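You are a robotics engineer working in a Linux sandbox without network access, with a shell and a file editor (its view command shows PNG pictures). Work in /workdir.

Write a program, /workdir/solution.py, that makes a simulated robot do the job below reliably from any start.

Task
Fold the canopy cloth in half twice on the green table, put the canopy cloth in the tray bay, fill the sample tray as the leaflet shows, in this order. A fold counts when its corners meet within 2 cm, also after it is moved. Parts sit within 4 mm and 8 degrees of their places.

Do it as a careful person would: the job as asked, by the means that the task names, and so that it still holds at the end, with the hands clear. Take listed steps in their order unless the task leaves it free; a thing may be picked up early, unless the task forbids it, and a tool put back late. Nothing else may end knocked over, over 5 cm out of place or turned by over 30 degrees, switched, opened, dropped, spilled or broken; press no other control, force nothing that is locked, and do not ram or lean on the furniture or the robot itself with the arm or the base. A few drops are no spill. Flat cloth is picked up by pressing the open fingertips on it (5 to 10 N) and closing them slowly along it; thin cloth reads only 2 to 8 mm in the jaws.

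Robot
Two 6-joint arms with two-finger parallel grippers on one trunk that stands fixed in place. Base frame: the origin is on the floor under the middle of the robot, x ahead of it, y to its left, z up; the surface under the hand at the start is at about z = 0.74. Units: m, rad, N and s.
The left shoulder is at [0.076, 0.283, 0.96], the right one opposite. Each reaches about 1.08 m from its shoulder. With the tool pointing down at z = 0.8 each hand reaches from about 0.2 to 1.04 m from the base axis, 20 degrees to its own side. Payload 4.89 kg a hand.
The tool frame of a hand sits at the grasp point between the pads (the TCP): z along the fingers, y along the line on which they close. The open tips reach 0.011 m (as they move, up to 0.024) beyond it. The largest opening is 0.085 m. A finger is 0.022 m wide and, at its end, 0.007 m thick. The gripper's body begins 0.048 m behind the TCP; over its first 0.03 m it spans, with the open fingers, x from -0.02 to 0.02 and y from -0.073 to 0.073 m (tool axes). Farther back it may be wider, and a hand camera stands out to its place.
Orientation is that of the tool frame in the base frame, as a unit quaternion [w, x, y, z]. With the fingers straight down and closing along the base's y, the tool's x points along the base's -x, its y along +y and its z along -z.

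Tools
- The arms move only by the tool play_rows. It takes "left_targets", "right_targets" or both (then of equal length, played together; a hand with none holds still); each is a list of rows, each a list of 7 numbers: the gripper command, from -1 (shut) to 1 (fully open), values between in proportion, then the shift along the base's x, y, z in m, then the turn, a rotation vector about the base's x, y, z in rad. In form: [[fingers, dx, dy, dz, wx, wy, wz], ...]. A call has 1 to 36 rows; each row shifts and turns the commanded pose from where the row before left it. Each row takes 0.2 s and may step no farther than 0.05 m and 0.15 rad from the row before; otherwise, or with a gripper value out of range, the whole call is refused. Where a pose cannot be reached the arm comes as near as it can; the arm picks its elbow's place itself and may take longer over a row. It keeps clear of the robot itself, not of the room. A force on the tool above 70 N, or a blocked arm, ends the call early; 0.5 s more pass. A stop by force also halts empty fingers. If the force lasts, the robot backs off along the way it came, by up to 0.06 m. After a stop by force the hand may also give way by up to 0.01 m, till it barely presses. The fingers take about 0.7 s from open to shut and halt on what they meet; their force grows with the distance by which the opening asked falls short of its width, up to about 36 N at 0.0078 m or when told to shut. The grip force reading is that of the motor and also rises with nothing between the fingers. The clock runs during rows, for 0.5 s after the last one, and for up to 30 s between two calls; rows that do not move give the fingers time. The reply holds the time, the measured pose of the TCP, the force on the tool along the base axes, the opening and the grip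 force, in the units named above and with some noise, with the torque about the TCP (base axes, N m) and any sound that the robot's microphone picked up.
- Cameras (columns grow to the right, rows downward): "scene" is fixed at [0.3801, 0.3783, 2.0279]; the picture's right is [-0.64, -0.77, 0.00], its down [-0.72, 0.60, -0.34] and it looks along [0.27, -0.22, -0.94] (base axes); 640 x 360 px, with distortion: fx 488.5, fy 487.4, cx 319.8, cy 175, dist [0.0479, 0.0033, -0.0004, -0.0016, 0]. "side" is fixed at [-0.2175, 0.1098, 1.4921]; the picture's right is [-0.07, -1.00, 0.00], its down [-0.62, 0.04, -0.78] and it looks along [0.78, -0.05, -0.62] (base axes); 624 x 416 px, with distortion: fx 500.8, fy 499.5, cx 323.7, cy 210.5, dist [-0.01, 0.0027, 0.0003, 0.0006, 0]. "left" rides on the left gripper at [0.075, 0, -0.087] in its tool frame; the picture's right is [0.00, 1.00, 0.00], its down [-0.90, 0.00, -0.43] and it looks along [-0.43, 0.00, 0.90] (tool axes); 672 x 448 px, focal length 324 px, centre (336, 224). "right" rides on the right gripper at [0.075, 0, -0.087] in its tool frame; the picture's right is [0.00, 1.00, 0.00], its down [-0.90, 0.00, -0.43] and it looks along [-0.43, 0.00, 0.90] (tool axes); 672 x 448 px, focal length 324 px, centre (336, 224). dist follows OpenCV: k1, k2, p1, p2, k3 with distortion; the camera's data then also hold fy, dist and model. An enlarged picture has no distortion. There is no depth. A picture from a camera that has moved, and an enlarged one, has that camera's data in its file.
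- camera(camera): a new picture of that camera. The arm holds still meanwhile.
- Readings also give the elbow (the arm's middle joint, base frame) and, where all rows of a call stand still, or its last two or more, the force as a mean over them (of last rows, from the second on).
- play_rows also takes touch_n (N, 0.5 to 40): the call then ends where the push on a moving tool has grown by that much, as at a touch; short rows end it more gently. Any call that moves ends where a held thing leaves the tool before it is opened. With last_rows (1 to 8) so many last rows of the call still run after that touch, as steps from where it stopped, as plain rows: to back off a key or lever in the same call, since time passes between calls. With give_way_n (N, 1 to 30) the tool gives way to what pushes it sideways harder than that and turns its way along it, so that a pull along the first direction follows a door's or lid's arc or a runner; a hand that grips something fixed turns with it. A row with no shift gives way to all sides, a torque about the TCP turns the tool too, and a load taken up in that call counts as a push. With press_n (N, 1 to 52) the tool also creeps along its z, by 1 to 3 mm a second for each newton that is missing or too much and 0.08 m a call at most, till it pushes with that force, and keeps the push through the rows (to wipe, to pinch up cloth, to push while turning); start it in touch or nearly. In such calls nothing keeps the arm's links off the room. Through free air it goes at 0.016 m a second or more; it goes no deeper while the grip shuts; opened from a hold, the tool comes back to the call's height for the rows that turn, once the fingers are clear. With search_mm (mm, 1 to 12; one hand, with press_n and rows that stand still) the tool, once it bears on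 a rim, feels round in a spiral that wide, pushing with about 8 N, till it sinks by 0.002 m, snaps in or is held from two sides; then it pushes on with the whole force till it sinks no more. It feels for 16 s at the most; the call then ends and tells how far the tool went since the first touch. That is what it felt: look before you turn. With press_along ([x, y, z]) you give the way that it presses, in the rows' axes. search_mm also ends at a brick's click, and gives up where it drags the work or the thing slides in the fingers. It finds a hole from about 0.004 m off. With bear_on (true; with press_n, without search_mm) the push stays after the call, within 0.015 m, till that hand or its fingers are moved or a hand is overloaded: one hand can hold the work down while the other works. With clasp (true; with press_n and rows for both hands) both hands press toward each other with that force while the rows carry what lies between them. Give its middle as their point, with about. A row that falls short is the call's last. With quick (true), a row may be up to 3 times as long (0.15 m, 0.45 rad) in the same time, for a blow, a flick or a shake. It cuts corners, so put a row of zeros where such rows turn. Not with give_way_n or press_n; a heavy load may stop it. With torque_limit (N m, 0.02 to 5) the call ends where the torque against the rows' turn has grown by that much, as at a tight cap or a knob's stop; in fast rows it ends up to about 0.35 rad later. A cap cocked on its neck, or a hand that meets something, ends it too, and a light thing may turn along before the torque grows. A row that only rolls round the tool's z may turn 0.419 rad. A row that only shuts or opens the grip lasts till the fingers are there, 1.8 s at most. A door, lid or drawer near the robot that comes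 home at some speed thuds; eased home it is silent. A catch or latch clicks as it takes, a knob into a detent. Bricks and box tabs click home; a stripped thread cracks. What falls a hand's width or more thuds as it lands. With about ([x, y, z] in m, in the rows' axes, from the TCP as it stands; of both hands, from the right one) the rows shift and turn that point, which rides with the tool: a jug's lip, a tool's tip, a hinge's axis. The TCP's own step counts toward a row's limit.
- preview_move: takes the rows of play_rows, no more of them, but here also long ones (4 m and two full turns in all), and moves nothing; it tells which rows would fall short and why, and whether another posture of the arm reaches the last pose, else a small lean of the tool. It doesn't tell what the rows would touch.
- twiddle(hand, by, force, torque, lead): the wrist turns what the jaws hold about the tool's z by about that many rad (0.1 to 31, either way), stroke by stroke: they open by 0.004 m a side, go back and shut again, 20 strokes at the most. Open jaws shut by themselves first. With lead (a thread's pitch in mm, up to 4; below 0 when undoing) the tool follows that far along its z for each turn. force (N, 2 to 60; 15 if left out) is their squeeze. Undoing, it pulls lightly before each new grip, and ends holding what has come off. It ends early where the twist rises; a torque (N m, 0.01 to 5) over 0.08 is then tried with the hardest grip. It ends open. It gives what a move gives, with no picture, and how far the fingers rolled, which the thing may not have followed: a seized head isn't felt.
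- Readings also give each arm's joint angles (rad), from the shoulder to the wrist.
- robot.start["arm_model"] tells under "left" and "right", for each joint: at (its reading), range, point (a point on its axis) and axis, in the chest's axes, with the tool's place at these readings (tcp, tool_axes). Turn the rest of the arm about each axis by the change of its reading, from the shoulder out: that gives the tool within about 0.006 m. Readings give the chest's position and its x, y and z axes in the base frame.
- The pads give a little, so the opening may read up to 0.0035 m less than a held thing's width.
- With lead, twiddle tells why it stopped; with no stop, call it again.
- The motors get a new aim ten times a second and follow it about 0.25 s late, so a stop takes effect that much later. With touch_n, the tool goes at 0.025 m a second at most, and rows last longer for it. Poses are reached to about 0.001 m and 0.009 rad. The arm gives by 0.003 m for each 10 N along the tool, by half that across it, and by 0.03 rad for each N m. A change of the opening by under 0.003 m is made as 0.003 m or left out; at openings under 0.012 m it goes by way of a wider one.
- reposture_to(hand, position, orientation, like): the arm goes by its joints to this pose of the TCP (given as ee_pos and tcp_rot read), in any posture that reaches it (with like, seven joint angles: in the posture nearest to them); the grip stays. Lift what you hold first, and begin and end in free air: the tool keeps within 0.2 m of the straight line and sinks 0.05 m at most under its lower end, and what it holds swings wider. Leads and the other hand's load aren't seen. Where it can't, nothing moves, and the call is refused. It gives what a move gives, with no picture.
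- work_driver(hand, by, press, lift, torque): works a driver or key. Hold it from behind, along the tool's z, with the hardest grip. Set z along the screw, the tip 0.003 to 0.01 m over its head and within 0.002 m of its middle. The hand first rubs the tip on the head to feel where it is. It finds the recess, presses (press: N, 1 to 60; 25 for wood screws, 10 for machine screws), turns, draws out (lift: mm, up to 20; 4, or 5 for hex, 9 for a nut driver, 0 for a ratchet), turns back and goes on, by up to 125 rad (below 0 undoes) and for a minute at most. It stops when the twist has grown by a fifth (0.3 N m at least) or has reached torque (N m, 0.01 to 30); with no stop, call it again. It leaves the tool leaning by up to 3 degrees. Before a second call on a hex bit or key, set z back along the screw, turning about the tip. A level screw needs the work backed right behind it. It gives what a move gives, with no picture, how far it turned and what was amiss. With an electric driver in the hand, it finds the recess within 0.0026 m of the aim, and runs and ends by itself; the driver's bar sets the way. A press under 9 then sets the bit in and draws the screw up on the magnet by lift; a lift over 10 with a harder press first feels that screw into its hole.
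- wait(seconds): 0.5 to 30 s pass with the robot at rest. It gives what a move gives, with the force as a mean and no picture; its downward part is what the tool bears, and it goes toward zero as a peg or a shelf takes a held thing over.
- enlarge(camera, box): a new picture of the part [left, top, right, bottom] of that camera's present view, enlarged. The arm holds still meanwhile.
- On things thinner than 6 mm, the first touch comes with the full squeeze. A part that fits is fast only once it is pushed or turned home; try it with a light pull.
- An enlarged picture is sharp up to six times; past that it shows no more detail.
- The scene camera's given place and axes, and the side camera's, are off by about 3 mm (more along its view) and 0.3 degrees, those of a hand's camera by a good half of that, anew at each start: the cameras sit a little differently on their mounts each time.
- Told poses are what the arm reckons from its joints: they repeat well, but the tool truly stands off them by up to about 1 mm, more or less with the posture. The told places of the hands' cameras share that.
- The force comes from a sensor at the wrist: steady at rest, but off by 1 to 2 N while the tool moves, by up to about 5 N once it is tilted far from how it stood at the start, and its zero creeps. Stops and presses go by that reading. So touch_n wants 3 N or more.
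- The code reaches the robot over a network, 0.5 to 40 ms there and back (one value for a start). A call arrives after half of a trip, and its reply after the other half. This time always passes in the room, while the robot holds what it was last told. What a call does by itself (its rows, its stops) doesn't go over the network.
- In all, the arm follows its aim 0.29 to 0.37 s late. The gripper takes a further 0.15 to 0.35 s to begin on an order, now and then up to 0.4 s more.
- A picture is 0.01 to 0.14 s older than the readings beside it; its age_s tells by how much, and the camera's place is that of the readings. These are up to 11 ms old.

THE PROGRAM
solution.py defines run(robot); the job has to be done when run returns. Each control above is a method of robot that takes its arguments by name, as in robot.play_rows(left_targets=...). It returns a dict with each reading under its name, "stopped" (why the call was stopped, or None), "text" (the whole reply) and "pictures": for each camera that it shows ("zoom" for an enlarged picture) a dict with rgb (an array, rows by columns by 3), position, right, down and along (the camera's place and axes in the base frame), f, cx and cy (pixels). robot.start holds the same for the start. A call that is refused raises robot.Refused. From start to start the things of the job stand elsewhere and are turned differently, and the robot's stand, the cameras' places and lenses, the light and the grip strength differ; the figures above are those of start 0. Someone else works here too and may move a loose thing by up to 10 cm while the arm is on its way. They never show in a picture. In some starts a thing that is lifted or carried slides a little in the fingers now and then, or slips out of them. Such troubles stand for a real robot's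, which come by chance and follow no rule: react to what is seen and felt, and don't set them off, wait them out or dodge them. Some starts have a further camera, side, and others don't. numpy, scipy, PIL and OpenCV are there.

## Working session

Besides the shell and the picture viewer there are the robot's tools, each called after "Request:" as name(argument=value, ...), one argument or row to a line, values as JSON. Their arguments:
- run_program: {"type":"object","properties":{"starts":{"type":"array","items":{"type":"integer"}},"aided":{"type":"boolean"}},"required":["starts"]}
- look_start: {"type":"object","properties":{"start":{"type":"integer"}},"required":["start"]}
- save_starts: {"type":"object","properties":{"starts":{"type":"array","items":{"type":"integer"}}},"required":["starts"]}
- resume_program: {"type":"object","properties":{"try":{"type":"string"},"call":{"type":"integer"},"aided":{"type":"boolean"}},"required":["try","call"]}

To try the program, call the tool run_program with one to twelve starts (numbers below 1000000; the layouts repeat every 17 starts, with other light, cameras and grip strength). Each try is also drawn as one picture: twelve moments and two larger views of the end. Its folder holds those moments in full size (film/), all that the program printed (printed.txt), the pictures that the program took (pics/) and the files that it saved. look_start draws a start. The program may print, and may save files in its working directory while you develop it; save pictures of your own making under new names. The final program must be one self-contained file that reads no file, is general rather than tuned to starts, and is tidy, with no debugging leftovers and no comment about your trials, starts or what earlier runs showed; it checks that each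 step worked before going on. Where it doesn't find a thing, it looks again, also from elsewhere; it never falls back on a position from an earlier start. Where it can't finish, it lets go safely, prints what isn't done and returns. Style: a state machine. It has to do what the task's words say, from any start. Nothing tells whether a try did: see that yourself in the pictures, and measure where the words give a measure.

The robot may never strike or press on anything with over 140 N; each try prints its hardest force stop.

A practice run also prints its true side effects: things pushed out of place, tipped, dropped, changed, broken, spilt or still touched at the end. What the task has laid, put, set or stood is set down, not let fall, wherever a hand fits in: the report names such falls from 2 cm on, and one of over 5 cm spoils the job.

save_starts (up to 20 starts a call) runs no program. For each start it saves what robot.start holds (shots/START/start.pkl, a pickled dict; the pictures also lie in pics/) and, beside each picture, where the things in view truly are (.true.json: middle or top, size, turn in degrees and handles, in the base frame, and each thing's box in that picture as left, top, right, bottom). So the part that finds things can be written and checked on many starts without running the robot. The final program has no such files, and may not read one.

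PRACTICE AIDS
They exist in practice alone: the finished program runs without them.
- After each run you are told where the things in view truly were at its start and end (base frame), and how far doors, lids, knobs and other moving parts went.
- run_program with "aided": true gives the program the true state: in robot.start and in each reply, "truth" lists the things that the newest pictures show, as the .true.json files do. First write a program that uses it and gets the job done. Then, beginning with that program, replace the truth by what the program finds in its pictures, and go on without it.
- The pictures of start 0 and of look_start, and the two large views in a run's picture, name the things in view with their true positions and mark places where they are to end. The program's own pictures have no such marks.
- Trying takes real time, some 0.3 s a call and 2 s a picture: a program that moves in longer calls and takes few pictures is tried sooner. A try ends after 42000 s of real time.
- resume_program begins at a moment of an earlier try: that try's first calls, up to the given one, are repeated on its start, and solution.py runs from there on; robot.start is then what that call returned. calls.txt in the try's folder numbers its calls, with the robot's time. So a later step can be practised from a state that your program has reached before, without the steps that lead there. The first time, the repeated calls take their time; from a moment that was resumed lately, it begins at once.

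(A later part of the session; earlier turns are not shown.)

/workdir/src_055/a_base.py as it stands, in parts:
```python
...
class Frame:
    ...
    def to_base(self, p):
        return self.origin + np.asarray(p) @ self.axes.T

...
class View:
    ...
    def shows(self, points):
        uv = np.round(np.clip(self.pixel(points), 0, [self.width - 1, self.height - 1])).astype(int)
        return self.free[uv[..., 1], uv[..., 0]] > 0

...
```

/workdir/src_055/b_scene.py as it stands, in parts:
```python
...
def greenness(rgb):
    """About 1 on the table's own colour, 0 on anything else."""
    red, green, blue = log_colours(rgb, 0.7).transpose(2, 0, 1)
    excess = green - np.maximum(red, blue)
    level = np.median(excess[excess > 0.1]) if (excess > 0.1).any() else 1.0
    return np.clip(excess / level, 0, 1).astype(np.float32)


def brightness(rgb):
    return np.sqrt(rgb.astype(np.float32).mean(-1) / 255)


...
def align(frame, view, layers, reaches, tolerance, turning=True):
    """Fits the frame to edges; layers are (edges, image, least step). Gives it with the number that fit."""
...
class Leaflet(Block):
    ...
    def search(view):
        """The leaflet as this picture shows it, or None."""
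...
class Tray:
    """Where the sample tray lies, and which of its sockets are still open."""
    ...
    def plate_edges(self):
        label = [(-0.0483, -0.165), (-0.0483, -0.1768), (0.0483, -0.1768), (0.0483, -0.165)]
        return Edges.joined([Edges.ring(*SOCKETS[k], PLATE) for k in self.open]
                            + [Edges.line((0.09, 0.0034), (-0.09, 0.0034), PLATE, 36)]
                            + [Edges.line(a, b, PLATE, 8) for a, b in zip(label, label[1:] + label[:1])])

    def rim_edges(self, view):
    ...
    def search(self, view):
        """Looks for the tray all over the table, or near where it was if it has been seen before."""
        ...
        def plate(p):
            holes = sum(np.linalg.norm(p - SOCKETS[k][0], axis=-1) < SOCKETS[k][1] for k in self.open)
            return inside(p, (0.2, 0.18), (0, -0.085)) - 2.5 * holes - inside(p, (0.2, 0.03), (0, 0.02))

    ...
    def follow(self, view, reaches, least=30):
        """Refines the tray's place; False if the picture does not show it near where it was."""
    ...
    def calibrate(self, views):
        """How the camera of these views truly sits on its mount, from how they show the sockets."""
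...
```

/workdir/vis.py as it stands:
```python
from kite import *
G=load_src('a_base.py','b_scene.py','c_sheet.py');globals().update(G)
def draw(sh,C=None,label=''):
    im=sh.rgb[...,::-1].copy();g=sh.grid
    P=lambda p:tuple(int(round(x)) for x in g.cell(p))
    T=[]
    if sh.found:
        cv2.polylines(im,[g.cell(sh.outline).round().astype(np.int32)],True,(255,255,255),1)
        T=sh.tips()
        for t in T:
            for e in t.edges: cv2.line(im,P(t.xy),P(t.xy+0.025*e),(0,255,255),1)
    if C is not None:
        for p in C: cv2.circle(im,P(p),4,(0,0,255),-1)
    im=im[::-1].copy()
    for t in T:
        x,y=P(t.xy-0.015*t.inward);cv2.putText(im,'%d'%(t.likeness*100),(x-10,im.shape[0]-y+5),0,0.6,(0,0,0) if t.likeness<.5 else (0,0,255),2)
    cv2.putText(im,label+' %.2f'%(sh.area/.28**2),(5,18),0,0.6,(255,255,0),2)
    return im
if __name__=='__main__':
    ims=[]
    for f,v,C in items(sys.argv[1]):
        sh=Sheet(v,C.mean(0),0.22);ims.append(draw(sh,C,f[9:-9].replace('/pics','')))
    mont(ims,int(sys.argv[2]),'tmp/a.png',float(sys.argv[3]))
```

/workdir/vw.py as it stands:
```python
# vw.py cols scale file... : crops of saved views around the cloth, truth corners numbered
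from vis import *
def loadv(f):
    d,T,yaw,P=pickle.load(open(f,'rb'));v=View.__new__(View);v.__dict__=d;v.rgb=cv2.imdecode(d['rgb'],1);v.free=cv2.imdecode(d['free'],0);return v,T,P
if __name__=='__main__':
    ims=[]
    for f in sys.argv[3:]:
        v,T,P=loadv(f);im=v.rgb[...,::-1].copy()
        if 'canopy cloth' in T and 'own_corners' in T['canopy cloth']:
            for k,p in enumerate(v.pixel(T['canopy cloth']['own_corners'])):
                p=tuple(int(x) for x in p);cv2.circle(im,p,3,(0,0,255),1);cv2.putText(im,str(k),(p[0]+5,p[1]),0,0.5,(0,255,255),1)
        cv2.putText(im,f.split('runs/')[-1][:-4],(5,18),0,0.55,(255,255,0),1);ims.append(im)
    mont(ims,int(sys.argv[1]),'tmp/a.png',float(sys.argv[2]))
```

```bash
cd /workdir; cat src/f_fill.py
```

```text
# ---------------------------------------------------------------- handling the parts

class Grip(collections.namedtuple("Grip", "yaw pitch height bite width opening")):
    """The hand on a part: how far up its axis the pads are, how far the fingertips go past that, and the jaws."""

    SQUEEZE = 0.011

    def on(self, part):
        pose = Pose(part.placed(self.height * UP), self.yaw, self.pitch * toward(self.yaw))
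        return pose.backed(finger_length(self.width) - self.bite)


# A part's next move: the grip where it is, the grip at the goal, the part at the goal, and whether that is its socket.
Move = collections.namedtuple("Move", "start end goal seats")


class Planner:
    """Chooses how a part is taken, where it goes, and by which way."""

    HAND = "right"
    CLEAR, GAP, BITE = 0.1, 0.02, 0.012

    def __init__(self, rig, tray):
        self.rig, self.tray = rig, tray

    def home(self, part):
        """A copy of the part in its socket."""
        return part.standing(self.tray.place(SOCKETS[part.socket][0], FLOOR))

    def hover(self, pose):
        return pose.backed(self.CLEAR / -pose.axes[2, 2])

    def sunk(self, part, grip):
        """How deep the fingertips would be in the table or the plate."""
        pose = grip.on(part)
        fingers = pose.p + hand_outline(grip.width)[0] @ pose.axes.T
        return -min(self.rig.blocks[name].gap(fingers).min() for name in Rig.FLOORS)

    def _room(self, part, grip):
        """The least gap for the open hand on and over the part, up to 1 cm, or -1 if it does not reach there."""
        rig, pose = self.rig, grip.on(part)
        poses = [pose, pose.moved(self.CLEAR * UP), self.hover(pose)]
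        if not all(rig.reaches(self.HAND, pose) for pose in poses):
            return -1.0
        return min(0.01, *(rig.room(self.HAND, pose, grip.opening, [part.name]) for pose in poses))

    def _grips(self, part, yaws, pitches, depths, width, opening):
        """(merit, grip) for each yaw and pitch that has room, at the first (height, bite) that stays off the floor."""
        rig, now = self.rig, self.rig.pose(self.HAND)
        roll, bearing = wrap(now.yaw - rig.bearing(self.HAND, now.p)), rig.bearing(self.HAND, part.foot)
        for yaw in yaws:
            for pitch in pitches:
                grips = (Grip(yaw, pitch, *depth, width, min(opening, JAW_MAX)) for depth in depths)
                grip = next((grip for grip in grips if self.sunk(part, grip) < -0.001), None)
                room = self._room(part, grip) if grip else -1.0
                if room > 0.0012:
                    yield room + 0.5 * grip.bite - 0.001 * abs(wrap(yaw - bearing) - roll), grip

    def move(self, part):
        """The move that brings the part nearest to being seated, or None."""
        if part.upright():
            any_yaw = self.rig.bearing(self.HAND, part.foot) + np.radians(np.arange(0, 360, 7.5))
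            if part.kind is not KINDS["handle"] or part.turn is None:
                return self._move_upright(part, any_yaw)
            off_button = part.turn + np.radians(np.add.outer([0, 180], [0, 15, -15, 30, -30, 38, -38, 44, -44]).ravel())
            return self._move_upright(part, off_button) or self._move_upright(part, any_yaw)
        options = itertools.chain(self._across(part, 0.0, 0.013), self._endwise(part), *(
            self._across(part, askew, spare) for spare in (0.013, 0.005) for askew in (0.01, 0.25, -0.25, 0.5, -0.5, 0.7, -0.7)))
        return self._to_free_spot(part, options)

    def _move_upright(self, part, yaws):
        rig, kind, goal = self.rig, part.kind, self.home(part)
        bearings = [rig.bearing(self.HAND, foot) for foot in (part.foot, goal.foot)]
        depths = [(kind.hold + self.BITE, bite) for bite in (self.BITE, 0.009, 0.006)]
        socket_room = functools.cache(lambda grip: self._room(goal, grip) if self.sunk(goal, grip) < 0.0075 else -1.0)
        direct, other = [], []
        for spare, lean in itertools.product((0.01, 0.006), [*np.arange(0.0, 0.55, 0.1), *np.arange(0.6, 0.97, 0.04)]):
            if direct and max(merit for merit, _ in direct) > 0.024 - 0.03 * lean or other and spare < 0.01 and not lean:
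                break
            for merit, grip in self._grips(part, yaws, {lean, -lean}, depths, kind.width, kind.width + spare):
                other.append((merit - 0.03 * lean, grip))
                for yaw in self._socket_yaws(part, grip.yaw):
                    end = grip._replace(yaw=yaw, opening=kind.width + 0.005)
                    if socket_room(end) > 0.0005:
                        twist = abs(wrap(yaw - bearings[1]) - wrap(grip.yaw - bearings[0]))
                        direct.append((other[-1][0] + socket_room(end) - 0.0005 * twist, Move(grip, end, goal, True)))
        if direct:
            return max(direct, key=lambda option: option[0])[1]
        return self._to_free_spot(part, [(grip, grip.pitch, None) for _, grip in sorted(other, reverse=True)])

    def _socket_yaws(self, part, yaw):
        """The yaws at the socket that turn the part as the leaflet shows, if it is taken at this yaw."""
        period = part.kind.period
        if period is None or part.turn is None:
            return self.tray.frame.yaw + np.radians(np.arange(0, 360, 15))
        return yaw + self.tray.frame.yaw + BUTTON_HEADING - part.turn + np.arange(0, 2 * np.pi - 0.01, period)

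    def _across(self, part, askew, spare):
        """Options for a toppled part with the jaws on its sides: first to stand it up, then to lay it elsewhere."""
        kind, axis = part.kind, part.axes[:, 2]
        yaws = heading(axis) + askew + np.radians(np.arange(0, 360, 30 if axis[2] < -0.98 else 180))
        opening = 2 * kind.radius / np.cos(askew) + 0.03 * abs(askew) + spare
        standing, laying = [], []
        for most in (0.008, 0.004):
            depths = list(itertools.product((kind.waist, kind.hold + self.BITE), np.arange(most, -0.001, -0.002)))
            for merit, grip in self._grips(part, yaws, np.arange(-1.0, 1.01, 0.1), depths, kind.width, opening):
                side = np.copysign(1.0, axis[:2] @ toward(grip.yaw))
                for options, rest, way in [(laying, np.pi / 2, np.pi * (side < 0))] + [(standing, 0.0, None)] * (abs(askew) < 0.1):
                    pitch = grip.pitch + side * (part.tilt() - rest)
                    if abs(pitch) < 1.05:
                        options.append((merit - 0.02 * (grip.pitch ** 2 + pitch ** 2), (grip, pitch, way)))
        for options in (standing, laying):
            yield from (option for _, option in sorted(options, key=lambda entry: -entry[0]))

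    def _endwise(self, part):
        """Options for laying a lying part elsewhere with the jaws on its ends."""
        kind, axis = part.kind, part.axes[:, 2]
        yaws = heading(axis) + np.array([0.5, -0.5] if abs(axis[2]) < 0.25 else []) * np.pi
        depths = [(kind.height / 2, bite) for bite in (0.01, 0.006, 0.003)]
        grips = self._grips(part, yaws, np.arange(-0.8, 0.81, 0.1), depths, kind.height, kind.height + 0.012)
        for _, grip in sorted(grips, key=lambda entry: 0.02 * entry[1].pitch ** 2 - entry[0]):
            yield grip, grip.pitch, heading(axis) - grip.yaw

    def aside(self, part, move):
        """The move that stands a held part on the table instead, or None."""
        return self._to_free_spot(part, [(move.start._replace(yaw=move.end.yaw), move.end.pitch, None)])

    def _free_spots(self, part):
        """Clear places near the part and its socket, where the hand can come from any side."""
        rig, found = self.rig, []
        spots = Grid([-0.1, FRONT + 0.05], [TABLE[0] / 2 - 0.05, 0.05], 0.02).points().reshape(-1, 3)
        space = np.min([block.beside(spots) for name, block in rig.blocks.items() if name not in ("table", part.name)], 0)
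        cost = sum(np.linalg.norm(spots - foot, axis=1) for foot in (part.foot, self.home(part).foot)) / 2
        cost += 3 * np.maximum(rig.blocks["table"].beside(spots), -0.1) - 10 * np.minimum(space, 0.06 if part.upright() else 0.08)
        for k in np.argsort(cost):
            bearing = rig.bearing(self.HAND, spots[k])
            far = at(spots[k, :2] + 0.02 * toward(bearing), 0.18)
            if space[k] > part.kind.radius + 0.015 and all(norm(spots[k] - spot) > 0.045 for spot in found) \
                    and all(rig.reaches(self.HAND, Pose(far, bearing + turn)) for turn in (-2, 0, 2)):
                found.append(spots[k])
                if len(found) == 8:
                    break
        return found

    def _can_raise(self, part):
        """Whether the hand has room to take the lying part slantwise from its top, as it must to stand it up."""
        kind = part.kind
        return self._room(part, Grip(heading(-part.axes[:, 2]), 0.7, kind.waist, 0.0, kind.width, 2 * kind.radius + 0.013)) > 0.008

    def _to_free_spot(self, part, options):
        """The first option that has room at a free spot, or None.

        An option is a grip, the pitch at the end, and where the part then points, from the hand's yaw;
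        None for that if it stands. It is laid with its top toward the robot, from where it is easy to stand up.
        """
        spots = self._free_spots(part)
        for grip, pitch, way in options:
            for spot in spots:
                wanted, most = (grip.yaw, 180) if way is None else (self.rig.bearing(self.HAND, spot) + np.pi - way, 60)
                for turn in sorted(np.radians(np.arange(-most, most + 1, 20)), key=abs):
                    end, goal = grip._replace(yaw=wanted + turn, pitch=pitch), part.standing(spot)
                    if way is not None:
                        goal = part.posed(at(spot, part.kind.radius), Rotation.from_euler("yz", [np.pi / 2, end.yaw + way]).as_matrix())
                    if self.sunk(goal, end) > -0.001:
                        break
                    if self._room(goal, end) > 0.006 and (way is None or self._can_raise(goal)):
                        return Move(grip, end, goal, False)
        return None

    def _track(self, part, start, end):
        """Four points over the table, joined by a way that keeps off tall things, the cloth and the edges."""
        rig, grid = self.rig, Grid(-TABLE / 2 - 0.1, TABLE / 2 + 0.1, 0.01)
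        points = grid.points()
        ground = np.max([block.top * (block.beside(points) < (0.08 if name == "leaflet" else part.kind.radius + 0.018))
                         for name, block in rig.blocks.items() if name != part.name], 0)
        root = rig.frame.from_base(rig.arms[self.HAND].root)[:2]
        beyond = np.linalg.norm(points[..., :2] - root, axis=-1) - max(norm(start - root), norm(end - root), 0.75)
        toll = 1 + (ground / 0.025) ** 2 + 20 * inside(self.tray.frame.from_base(points), BAY_SIZE + 0.04, BAY)
        toll += 300 * np.maximum(rig.blocks["table"].beside(points) + 0.06, 0) + 3000 * np.maximum(beyond, 0)
        best, chance = np.linspace(start, end, 4), np.random.default_rng(0)
        for spread in (0.1, 0.05, 0.02, 0.01):
            tracks = best + np.pad(spread * chance.standard_normal((300, 2, 2)), ((1, 0), (1, 1), (0, 0)))
            tolls = grid.read(toll, np.linspace(tracks[:, :-1], tracks[:, 1:], 30)).mean(0)
            best = tracks[(tolls * np.linalg.norm(np.diff(tracks, axis=1), axis=-1)).sum(1).argmin()]
        return best

    def _clear(self, part, load, width, pose):
        """The pose at the height where the load has a gap under it and the hand has room, and that room."""
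        points = pose.p + load @ pose.axes.T
        rise = max(block.top - points[(block.beside(points) < 0.01) | (name == "table"), 2].min(initial=1.0)
                   for name, block in self.rig.blocks.items() if name not in (part.name, "leaflet"))
        pose = pose.moved((rise + self.GAP) * UP)
        while True:
            room = self.rig.room(self.HAND, pose, width, [part.name])
            if room > 0.01 or (pose.p + load @ pose.axes.T)[:, 2].min() > self.CLEAR:
                return pose, min(room, 0.01)
            pose = pose.moved(0.01 * UP)

    def way(self, part, move):
        """Poses that carry the held part to over its goal, never far over what lies beneath it."""
        rig = self.rig
        start, end = (rig.unwound(self.HAND, pose) for pose in (rig.pose(self.HAND), move.end.on(move.goal)))
        load = (move.goal.points() - end.p) @ end.axes
        track = self._track(part, start.p[:2], end.p[:2])
        along = np.cumsum([0, *np.linalg.norm(np.diff(track, axis=0), axis=1)])
        turns = np.array([[start.yaw, start.lean @ toward(start.yaw)], [end.yaw, move.end.pitch]])
        steps = np.linspace(0, 1, 2 + int(along[-1] / 0.015 + np.abs(turns[1] - turns[0]).sum() / 0.2))
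        ways = []
        for going, turning in ((steps, steps), (1.5 * steps, 2 * steps - 1), (1.5 * steps - 0.5, 2 * steps)):
            places = np.column_stack([np.interp(going * along[-1], along, track[:, k]) for k in (0, 1)])
            angles = turns[0] + np.clip(turning, 0, 1)[:, None] * (turns[1] - turns[0])
            poses, rooms = zip(*[self._clear(part, load, move.end.width, Pose(at(xy, 0.1), yaw, pitch * toward(yaw)))
                                 for xy, (yaw, pitch) in zip(places, angles)])
            heights = ndimage.grey_dilation([pose.p[2] for pose in poses], structure=[-0.05, -0.025, 0, 0, 0, -0.025, -0.05], mode="nearest")
            poses = [pose.placed(at(pose.p, z)) for pose, z in zip(poses, heights)]
            ways.append((min(rooms) - max(0, max(rig.posture(self.HAND, pose).stretch for pose in poses) - Rig.STRETCH), poses))
            if ways[-1][0] >= 0.01:
                break
        return max(ways, key=lambda way: way[0])[1]


class Filler:
    """Looks at the parts, takes them from the table and sets them into their sockets."""

    HAND = Planner.HAND
    SLANTED = np.array([-0.47, 0.0, 0.883])

    def __init__(self, rig, tray):
        self.rig, self.tray = rig, tray
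        self.planner = Planner(rig, tray)
        self.parts = [Part(*step) for step in LEAFLET]
        self.wide = None

    def note_places(self):
        """Brings the things that the arms keep clear of up to date."""
        frame, blocks = self.tray.frame, {name: self.rig.blocks[name] for name in ("table", "leaflet")}
        blocks["plate"] = Block(frame.origin, TRAY, PLATE, frame.yaw)
        for k, side in enumerate(np.array([(1, 0), (-1, 0), (0, 1), (0, -1)])):
            blocks[f"rim {k}"] = Block(self.tray.place(side * (TRAY / 2 - 0.003)), np.where(side, 0.006, TRAY), RIM, frame.yaw)
        for part in self.parts:
            if part.seated:
                part.take_pose(self.planner.home(part))
            if part.foot is not None:
                blocks[part.name] = part.block()
        self.rig.blocks = blocks

    def besides(self, part):
        """Everything that may hide the part."""
        return [other for other in self.parts if other is not part and other.foot is not None] + [self.rig.blocks["leaflet"]]

    def travel(self, pose, jaws):
        """Takes the empty hand to a pose over the parts, round the leaflet if that is in the way."""
        rig, start = self.rig, self.rig.pose(self.HAND)
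        rig.jaws[self.HAND], top = jaws, max(start.p[2], pose.p[2])
        ways = [[pose]] + [[end.placed([end.p[0] + aside, min(end.p[1], front), top + rise]) for end in (start, pose)] + [pose]
                           for aside, front, rise in ((0.0, 1.0, 0.0), (0.02, -0.03, 0.0), (0.07, -0.05, 0.03))]
        rig.go(self.HAND, *max(ways, key=lambda way: min(rig.room_along(self.HAND, way), 0.02)))

    # -- looking

    def survey(self, spots):
        rig, views = self.rig, []
        for spot in spots:
            bearing = rig.bearing(self.HAND, at(spot, 0))
            self.travel(rig.facing(self.HAND, at(spot, 0), 0.45, np.pi * (np.cos(bearing) < 0)), JAW_MAX)
            views.append(rig.view(self.HAND))
        return views

    def see_tray(self, view, afresh=False):
        """Brings the tray's place up to date; False if the view does not show it."""
        view = view.without([part for part in self.parts if part.foot is not None])
        found = self.tray.follow(view, (0.006, 0.003, 0.0015), 18) or afresh and self.tray.search(view)
        self.note_places()
        return found

    def _close_up(self, part, spare):
        """Tints of an enlarged picture of the part and of so much around it."""
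        self.wide = self.rig.view(self.HAND)
        box = self.wide.box((part.points()[:, None] + spare * np.vstack([np.eye(3), -np.eye(3)])).reshape(-1, 3))
        return Tints(self.rig.view(self.HAND, box), self.tray, self.besides(part))

    def sight(self, part, grip):
        """Measures an upright part from over it; False if it does not show so there."""
        self.travel(self.planner.hover(grip.on(part)), grip.opening)
        tints = self._close_up(part, 0.009)
        fit, score = max((part.fitted(part.covers([tints]), reaches, Part.SLIDING)
                          for reaches in ((0.01, 0.005, 0.002), (0.004, 0.002))), key=lambda fit: fit[1])
        part.take_pose(fit)
        return score > (0.15 if part.colour == "silver" else 0.33) and part.read_turn(tints.view)

    def crowded(self, part):
        """Whether the last picture shows something unknown beside the part."""
        things = self.besides(part) + [part, self.tray.block()]
        return Tints(self.wide, self.tray, things).strange_area(part.foot, 0.07) > 0.00015

    def is_home(self, part):
        off = part.foot - self.planner.home(part).foot
        if not part.upright() or norm(off[:2]) > 0.005 or abs(off[2]) > 0.006:
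            return False
        return part.kind is not KINDS["handle"] or abs(wrap(part.turn - self.tray.frame.yaw - BUTTON_HEADING)) < np.radians(6)

    def _look_from(self, part, yaw, pitch=0.0):
        rig, bearing = self.rig, self.rig.bearing(self.HAND, part.middle())
        poses = [rig.facing(self.HAND, part.middle(), distance, bearing + np.clip(wrap(yaw + turn - bearing), -2.4, 2.4), self.SLANTED, pitch)
                 for distance in (0.27, 0.33, 0.42, 0.55) for turn in (0.0, 0.5, -0.5)]
        self.travel(max(poses, key=lambda pose: min(rig.room(self.HAND, pose, JAW_MAX), 0.025)), JAW_MAX)
        return self._close_up(part, 0.055 - part.kind.radius)

    def examine(self, part):
        """Looks at the part from three sides to find how it stands or lies; False if it is not there."""
        bearing = self.rig.bearing(self.HAND, part.middle())
        sights = [self._look_from(part, bearing + turn) for turn in (-2.0, 0.0, 2.0)]
        if part.examine(sights, self.tray) < 0.25:
            return False
        if part.kind is KINDS["handle"]:
            if part.axes[:, 2] @ at(-toward(bearing), 1.5) < 0:
                part.take_pose(part.inverted())
            end = sights[1] if part.upright() else self._look_from(part, heading(-part.axes[:, 2]), 0.35)
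            if not part.read_turn(end.view):
                part.take_pose(part.inverted())
        if part.upright():
            floors = np.array([FLOOR, PLATE] if self.tray.block().beside(part.foot) < 0 else [0.0])
            part.take_pose(part.standing(at(part.middle(), floors[np.abs(floors - part.foot[2]).argmin()])))
            part.read_turn(sights[1].view)
        return True

    # -- the moves

    def holds(self, grip):
        return -Grip.SQUEEZE + 0.002 < self.rig.width(self.HAND) - grip.width < 0.009

    def pick(self, part, grip):
        """Closes the jaws on the part; False if the hand meets something first or finds nothing."""
        rig, pose = self.rig, grip.on(part)
        self.travel(pose.moved(Planner.CLEAR * UP), grip.opening)
        rig.go(self.HAND, pose.placed(at(pose.p, part.points()[:, 2].max() + 0.035)))
        if not rig.go(self.HAND, pose, touch_n=5):
            return False
        rig.set_jaws({self.HAND: grip.width - Grip.SQUEEZE})
        return self.holds(grip)

    def carry(self, part, move):
        """Lifts the held part and takes it to over its goal; False if the hand is stopped or has lost it."""
        first, *way = self.planner.way(part, move)
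        return all(self.rig.go(self.HAND, *poses, speed=0.12) and self.holds(move.end) for poses in ([first], way))

    def let_go(self, grip):
        rig = self.rig
        rig.set_jaws({self.HAND: grip.opening})
        pose = rig.pose(self.HAND)
        rig.go(self.HAND, pose.moved(0.03 * UP), speed=0.06)
        rig.go(self.HAND, pose.moved(Planner.CLEAR * UP))

    def release(self, grip):
        """Opens the hand where it is, after lowering what it may still hold until that touches."""
        if self.rig.jaws[self.HAND] < grip.width and self.holds(grip):
            self.rig.go(self.HAND, self.rig.pose(self.HAND).moved(-0.15 * UP), touch_n=3)
        self.let_go(grip)

    def lower(self, move):
        """Brings the held part straight down to its goal, or until it touches."""
        rig, pose, height = self.rig, move.end.on(move.goal), self.rig.pose(self.HAND).p[2]
        if rig.go(self.HAND, pose.placed(at(pose.p, height)), pose.placed(at(pose.p, min(height, pose.p[2] + 0.03))), speed=0.1):
            rig.go(self.HAND, pose.moved(-0.004 * UP), touch_n=3)

    def insert(self, move):
        """Lowers the held part into its socket, feeling for it if need be; False if it does not go in."""
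        rig, bottom = self.rig, move.end.on(move.goal).p[2] + max(self.planner.sunk(move.goal, move.end), 0.0)
        self.lower(move)
        for feeling in (dict(press_n=7, give_way_n=2), dict(press_n=8, search_mm=5)):
            if self.holds(move.end) and rig.pose(self.HAND).p[2] > bottom + 0.0035:
                rig.play({self.HAND: [rig.row(self.HAND)] * 4}, press_along=[0.0, 0.0, -1.0], **feeling)
        return self.holds(move.end) and rig.pose(self.HAND).p[2] <= bottom + 0.0035
```

```bash
cd /workdir; for s in $(seq 918 929); do echo $s $(grep -m1 "STATE inspect_flat" runs/055_start$s/notes.txt | sed 's/.*right/right/'); grep INSERT runs/055_start$s/notes.txt | sed 's/.*INSERT [a-z]* [a-z]* //' | tr -d ' ' | sed 's/True//' >/dev/null; python - <<E
import re
L=[l for l in open('runs/055_start$s/notes.txt') if 'INSERT' in l]
print('   ',' '.join(('' if 'True' in l else 'X')+','.join('%.0f'%float(x) for x in re.findall(r'\[(.*)\]',l)[0].split()[:2]) for l in L))
E
done; python vw.py 3 0.75 $(ls runs/055_start919/view_0{14,16,18,20}_right.pkl runs/055_start919/view_0{15,17,19,21}_right.pkl 2>/dev/null) runs/055_start919/view_796_right.pkl runs/055_start919/view_782_right.pkl
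```

```text
918 right': array([-0.001, 0. , -0.002, -0.003, 0. , -0. ])}
    
919 right': array([0., 0., 0., 0., 0., 0.])}
    4,1 3,-1 3,-1 0,-0 X-4,4 X-2,5 X-4,4 X4,-2 X-4,3 -2,-2 0,-0
920 right': array([ 0.002, 0.001, -0.002, -0.003, 0.001, 0. ])}
    
921 right': array([-0.001, -0. , -0.004, 0.001, -0.006, -0. ])}
    -2,-5 0,0 0,-0 -0,0 0,-1 0,-0 -1,-0 0,-0 0,0 0,0 -1,-0 0,-0
922 right': array([ 0.001, -0. , -0.005, -0.001, -0.003, -0.001])}
    0,0 0,-0 -0,1 -0,1 0,1 0,-0 0,0 0,-0 -0,0 0,-0 1,-0 1,-0
923 right': array([-0. , 0. , -0.002, 0.001, 0.002, 0.001])}
    0,-0 0,-0 0,0 0,-0 -0,0 -0,-0 -0,0 -0,-0 0,0 -0,1 1,0 0,0
924 right': array([ 0.003, -0. , 0.001, -0.001, 0.004, 0. ])}
    -0,1 -0,-0 0,-0 0,-0 -0,-0 0,0 -0,-0 -0,-0 0,-0 1,-0 0,0 -0,-0
925 right': array([-0.001, 0.002, -0.003, 0. , -0.002, -0.001])}
    -0,0 -0,-0 -0,-0 -0,0 -1,0 -0,-0 -0,0 0,-0 -0,-0 X-2,-6 -0,-0 -0,-0 1,-0
926 right': array([ 0.002, 0.001, -0. , -0. , 0.002, 0. ])}
    -0,-0 0,-0 0,-0 -0,-0 0,0 -0,-0 -0,-0 -0,1 0,-1 0,-0 -0,0 -0,-0
927 right': array([ 0.002, -0.001, -0.002, 0.001, 0.001, 0.001])}
    -0,-0 1,-0 0,0 0,0 -1,-0 -0,-0 0,-0 0,-0 0,0 0,0 -0,0 0,0
928 right': array([ 0. , 0. , -0.001, -0.003, 0.002, 0. ])}
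    0,-0 0,-0 0,-0 -2,-6 -0,0 0,-0 0,0 0,0 0,-0 -0,-0 0,-0 -0,-0
929 right': array([ 0.001, -0.001, -0.001, -0.001, 0.002, 0.001])}
    -0,0 -0,1 -0,-0 -0,0 0,-0 -0,0 -0,0 0,0 -0,0 -0,1 -0,1 0,0
```

View /workdir/tmp/a.png

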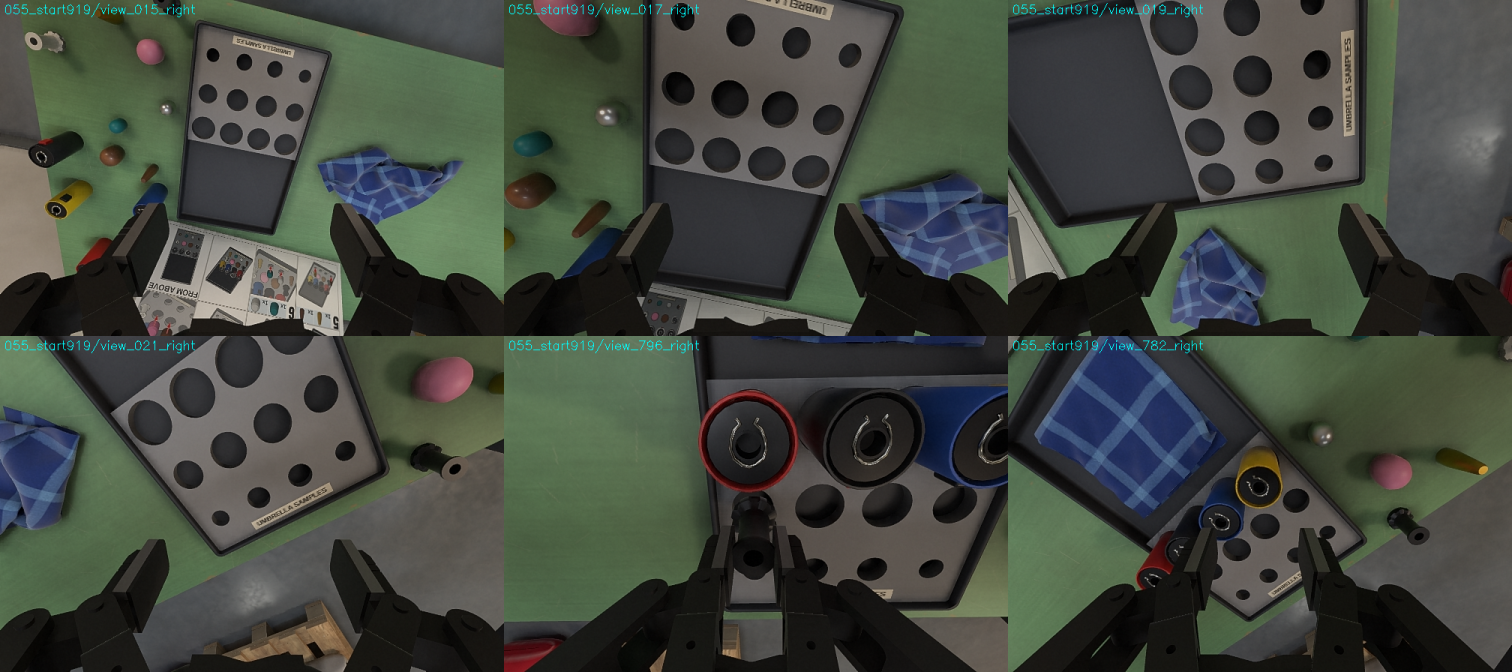

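```bash
cd /workdir; cat > t55.py <<'E'
from vw import *
import glob
for s in map(int,sys.argv[1:]):
  for hand in('left','right'):
    fs=sorted(glob.glob('runs/055_start%d/view_0[012]*_%s.pkl'%(s,hand)));fs=[f for f in fs if int(f.split('view_')[1][:3])<=21]
    V=[loadv(f)[0] for f in fs]
    if hand=='left': tr=Tray();tr.search(V[1]);V=V[2:6];print(s,'first',(tr.frame.origin*1000).round(1))
    start=tr.frame;out=[]
    for v in V:
        light, green = brightness(v.rgb), greenness(v.rgb);plate=tr.plate_edges()
        fr,c=align(tr.frame, v, [(plate, light, 0.04), (tr.rim_edges(v), green, 0.3)], (.008,.004), 0.001)
        out.append('%d/%d%s'%(c,v.shows(fr.to_base(plate.points)).sum(),(fr.origin[:2]*1000).round(1)));tr.follow(v,(.008,.004))
    tr.frame=start;print('  ',hand,*out,(tr.calibrate(V)*1000).round(1))
E
python t55.py 919 921 922 923 924 925
```

```text
919 first [ 223.5 -108.8    0. ]
   left 397/356[ 222.1 -110.7] 345/319[ 221.3 -110.8] 349/325[ 221.7 -109.2] 357/334[ 220.3 -108.1] [ 0.7  0.8  0.7 -2.8 -3.  -0.6]
   right 248/356[ 222.1 -108.9] 136/332[ 222.4 -109.3] 135/330[ 220.4 -108.6] 126/318[ 218.9 -109.6] [0. 0. 0. 0. 0. 0.]
921 first [ 224.7 -109.2    0. ]
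   left 387/356[ 225.2 -110.5] 350/319[ 225.2 -111.9] 345/318[ 223.6 -111.4] 361/333[ 223.  -112.7] [ 1.1  0.1 -0.2 -5.2  3.4  0.4]
   right 303/356[ 226.  -114.1] 223/326[ 224.9 -114.6] 222/327[ 224.3 -114.7] 193/319[ 224.  -115.2] [-1.1 -0.1 -3.8  1.2 -6.5 -0.4]
922 first [ 225.7 -121.6    0. ]
   left 368/356[ 226.2 -122.4] 336/334[ 225.5 -122.6] 308/325[ 226.8 -123.1] 293/319[ 227.4 -122.3] [ 1.1  1.5 -1.8 -1.6  1.9  0.4]
   right 302/356[ 229.8 -122.9] 164/321[ 229.  -122.9] 173/329[ 228.  -120.9] 176/328[ 226.4 -121.1] [ 0.7 -0.  -4.6 -1.3 -2.7 -1. ]
923 first [ 224.1 -126.5    0. ]
   left 358/356[ 223.3 -127.7] 344/322[ 223.2 -127.5] 339/321[ 224.1 -125.7] 340/328[ 222.9 -124.6] [ 0.9  0.2  0.5  1.7 -1.9 -0.5]
   right 384/356[ 221.9 -127.2] 331/330[ 222.5 -126.9] 334/324[ 223.2 -127.1] 333/315[ 223.8 -125.9] [-0.2  0.4 -1.5  1.5  2.4  0.5]
924 first [ 220.3 -120.4    0. ]
   left 285/356[ 219.6 -120.8] 321/328[ 220.2 -120.8] 325/321[ 220.3 -120.8] 316/319[ 220.7 -120.8] [-0.4 -0.3  0.8  1.3 -2.2  0.2]
   right 257/356[ 222.1 -120. ] 291/322[ 222.4 -121.2] 305/336[ 222.7 -118.8] 273/328[ 220.6 -117.7] [ 3.1 -0.5  1.  -1.3  4.3  0.4]
925 first [ 224.  -115.4    0. ]
   left 391/356[ 222.9 -116.2] 351/319[ 222.3 -116.2] 353/326[ 223.6 -114.3] 357/331[ 222.3 -112.5] [ 1.2  1.2  0.7 -1.4 -2.2 -0.5]
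   right 321/356[ 221.6 -115.2] 206/330[ 221.4 -115.6] 189/327[ 223.  -114.8] 208/315[ 222.1 -112.5] [-0.8  2.  -2.6  0.1 -2.  -0.9]
```

```bash
cd /workdir; grep -B22 -A8 "INSERT red handle" runs/055_start921/notes.txt | grep -v "STATE\|WAY" | cut -c1-170; echo; grep -B22 -A8 "INSERT yellow handle" runs/055_start928/notes.txt | grep -v "STATE\|WAY" | cut -c1-170; echo; grep -m1 -B22 -A1 "INSERT gold" runs/055_start925/notes.txt | grep -v "STATE\|WAY" | cut -c1-170
```

```text
756 1699 PLAN red handle 0.2s [2.772 0.    0.067 0.012 0.04  0.05 ] [2.88 0.  ] seat tilt0
757 1703 r [ 528. -151.  156.] F[-1. -1. -0.] w50.0 []
759 1703 SIGHT red handle True 0.66 [ 525.6 -150.7   39. ] turn-13 [ 526. -151.    0.]
759 1703 PLAN red handle 0.1s [8.927 0.    0.067 0.012 0.04  0.05 ] [1.309 0.   ] seat tilt0
760 1704 r [ 525. -151.  155.] F[-1. -0. -0.] w50.0 []
761 1706 r [ 526. -150.   92.] F[-1. -0.  1.] w50.0 []
762 1708 r [ 526. -150.   56.] F[-1. -0. -0.] w50.0 ['touch_n']
763 1709 r [ 525. -150.   55.] F[-1. -1.  0.] w40.3 []
763 1709 PICK red handle True w40.3
764 1710 r [ 526. -150.   75.] F[-2. -1. -1.] w40.3 []
765 1715 r [ 150. -135.   99.] F[-1. -1. -0.] w40.3 []
766 1715 TRAY True [ 224.4 -115.4    0. ] 0.01 true [ 759.8 -536.8 -740. ]
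766 1715 HELD red handle [ 150.3 -135.2   82.9] turn-13
767 1716 r [ 149. -138.   90.] F[-1. -1. -0.] w40.3 []
768 1718 r [ 149. -138.   72.] F[-1. -1.  0.] w40.3 ['touch_n']
769 1719 r [ 149. -138.   65.] F[-1.  0.  0.] w40.3 ['press_along', 'press_n', 'give_way_n']
770 1736 r [ 148. -144.   60.] F[ 4. -2. 10.] w40.3 ['press_along', 'press_n', 'search_mm']
770 1736   ! the right tool went since the first touch: [-0.0033, 0.0049, 0.0]
770 1736 INSERT red handle True [-2.  -5.4  0.3]
771 1738 r [ 148. -144.   60.] F[-1. -1. -0.] w44.8 []
772 1740 r [ 147. -143.   86.] F[-1. -1. -1.] w44.8 []
773 1740 r [ 148. -144.  160.] F[-1. -1. -1.] w44.8 []
774 1741 r [ 149. -138.  160.] F[-1. -1. -0.] w44.8 []
776 1741 SIGHT red handle True 0.37 [ 147.8 -145.1   44. ] turn-91 [ 148. -145.    5.]
776 1741 TRAY True [ 222.9 -122.8    0. ] -0.52 true [ 759.8 -536.8 -740. ]

536 1076 PLAN yellow handle 0.2s [1.686 0.    0.067 0.012 0.04  0.05 ] [2.615 0.   ] seat tilt0
537 1078 r [ 400. -111.  156.] F[-0.  0.  0.] w49.9 []
539 1078 SIGHT yellow handle True 0.79 [ 400.7 -109.    39. ] turn124 [ 401. -109.    0.]
539 1078 PLAN yellow handle 0.2s [1.405 0.    0.067 0.012 0.04  0.05 ] [-2.342  0.   ] seat tilt0
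540 1081 r [ 401. -108.  156.] F[-0. -0.  0.] w49.9 []
541 1082 r [ 401. -109.   91.] F[ 0. -0.  0.] w49.9 []
542 1084 r [ 401. -109.   56.] F[-0. -1.  0.] w49.9 ['touch_n']
543 1085 r [ 401. -109.   55.] F[ 0. -0.  1.] w39.6 []
543 1085 PICK yellow handle True w39.6
544 1086 r [ 401. -109.   74.] F[-0. -0. -1.] w39.6 []
545 1091 r [ 293. -137.  100.] F[ 1. -0.  0.] w39.6 []
546 1091 TRAY True [ 217.6 -112.9    0. ] -0.11 true [ 102.  -936.1 -740. ]
546 1091 HELD yellow handle [ 292.8 -137.1   83.9] turn124
547 1092 r [ 292. -136.   90.] F[ 0. -0.  0.] w39.6 []
548 1094 r [ 293. -136.   71.] F[-0. -0. -0.] w39.6 ['touch_n']
549 1095 r [ 293. -137.   64.] F[-1. -0.  0.] w39.6 ['press_along', 'press_n', 'give_way_n']
550 1113 r [ 291. -142.   60.] F[ 5. -2.  8.] w39.6 ['press_along', 'press_n', 'search_mm']
550 1113   ! the right tool went since the first touch: [-0.0056, 0.0019, 0.0]
550 1113 INSERT yellow handle True [-1.7 -5.7 -0.3]
551 1114 r [ 291. -142.   60.] F[ 0. -0.  0.] w45.6 []
552 1116 r [ 289. -143.   86.] F[-0. -0. -0.] w45.6 []
553 1117 r [ 291. -141.  160.] F[-1. -0. -0.] w45.6 []
554 1118 r [ 293. -136.  160.] F[-1. -1.  0.] w45.6 []
556 1118 SIGHT yellow handle True 0.72 [ 292.2 -139.6   44. ] turn-90 [ 292. -140.    5.]
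556 1118 TRAY True [ 218.8 -113.8    0. ] -1.56 true [ 102.  -936.1 -740. ]

773 1484 PLAN gold ferrule 0.2s [2.954 0.    0.021 0.012 0.019 0.029] [3.139 0.   ] seat tilt0
774 1487 r [ 385. -133.  109.] F[-1. -0.  0.] w28.8 []
776 1487 SIGHT gold ferrule True 0.53 [ 385.8 -133.    27.5] [ 386. -133.    0.]
776 1487 PLAN gold ferrule 0.2s [2.955 0.    0.021 0.012 0.019 0.029] [3.139 0.   ] seat tilt0
777 1488 r [ 385. -133.  109.] F[-0. -0.  0.] w28.8 []
778 1489 r [ 387. -133.   67.] F[-0.  0.  1.] w28.8 []
779 1492 r [ 385. -133.    9.] F[-0.  0.  0.] w28.8 ['touch_n']
780 1494 r [ 385. -133.    9.] F[-0.  0.  1.] w18.4 []
780 1494 PICK gold ferrule True w18.4
781 1494 r [ 385. -134.   29.] F[-0.  0.  0.] w16.0 []
782 1497 r [ 296. -256.   53.] F[ 1.  1. -0.] w15.6 []
783 1497 TRAY True [ 219.4 -114.3    0. ] 0.59 true [ 756.4 -536.7 -740. ]
783 1497 HELD gold ferrule [ 296.4 -255.6   71.2]
784 1498 r [ 296. -256.   45.] F[-0.  0.  1.] w15.6 []
785 1500 r [ 296. -257.   30.] F[-0.  1.  1.] w15.6 ['touch_n']
786 1501 r [ 296. -256.   30.] F[1. 1. 8.] w15.6 ['press_along', 'press_n', 'give_way_n']
787 1518 r [ 294. -262.   30.] F[ 5. -1. 10.] w15.6 ['press_along', 'press_n', 'search_mm']
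787 1518   ! the right tool went since the first touch: [-0.0025, 0.0055, -0.0001]
787 1518 INSERT gold ferrule False [-2.3 -5.5 16.4]
```

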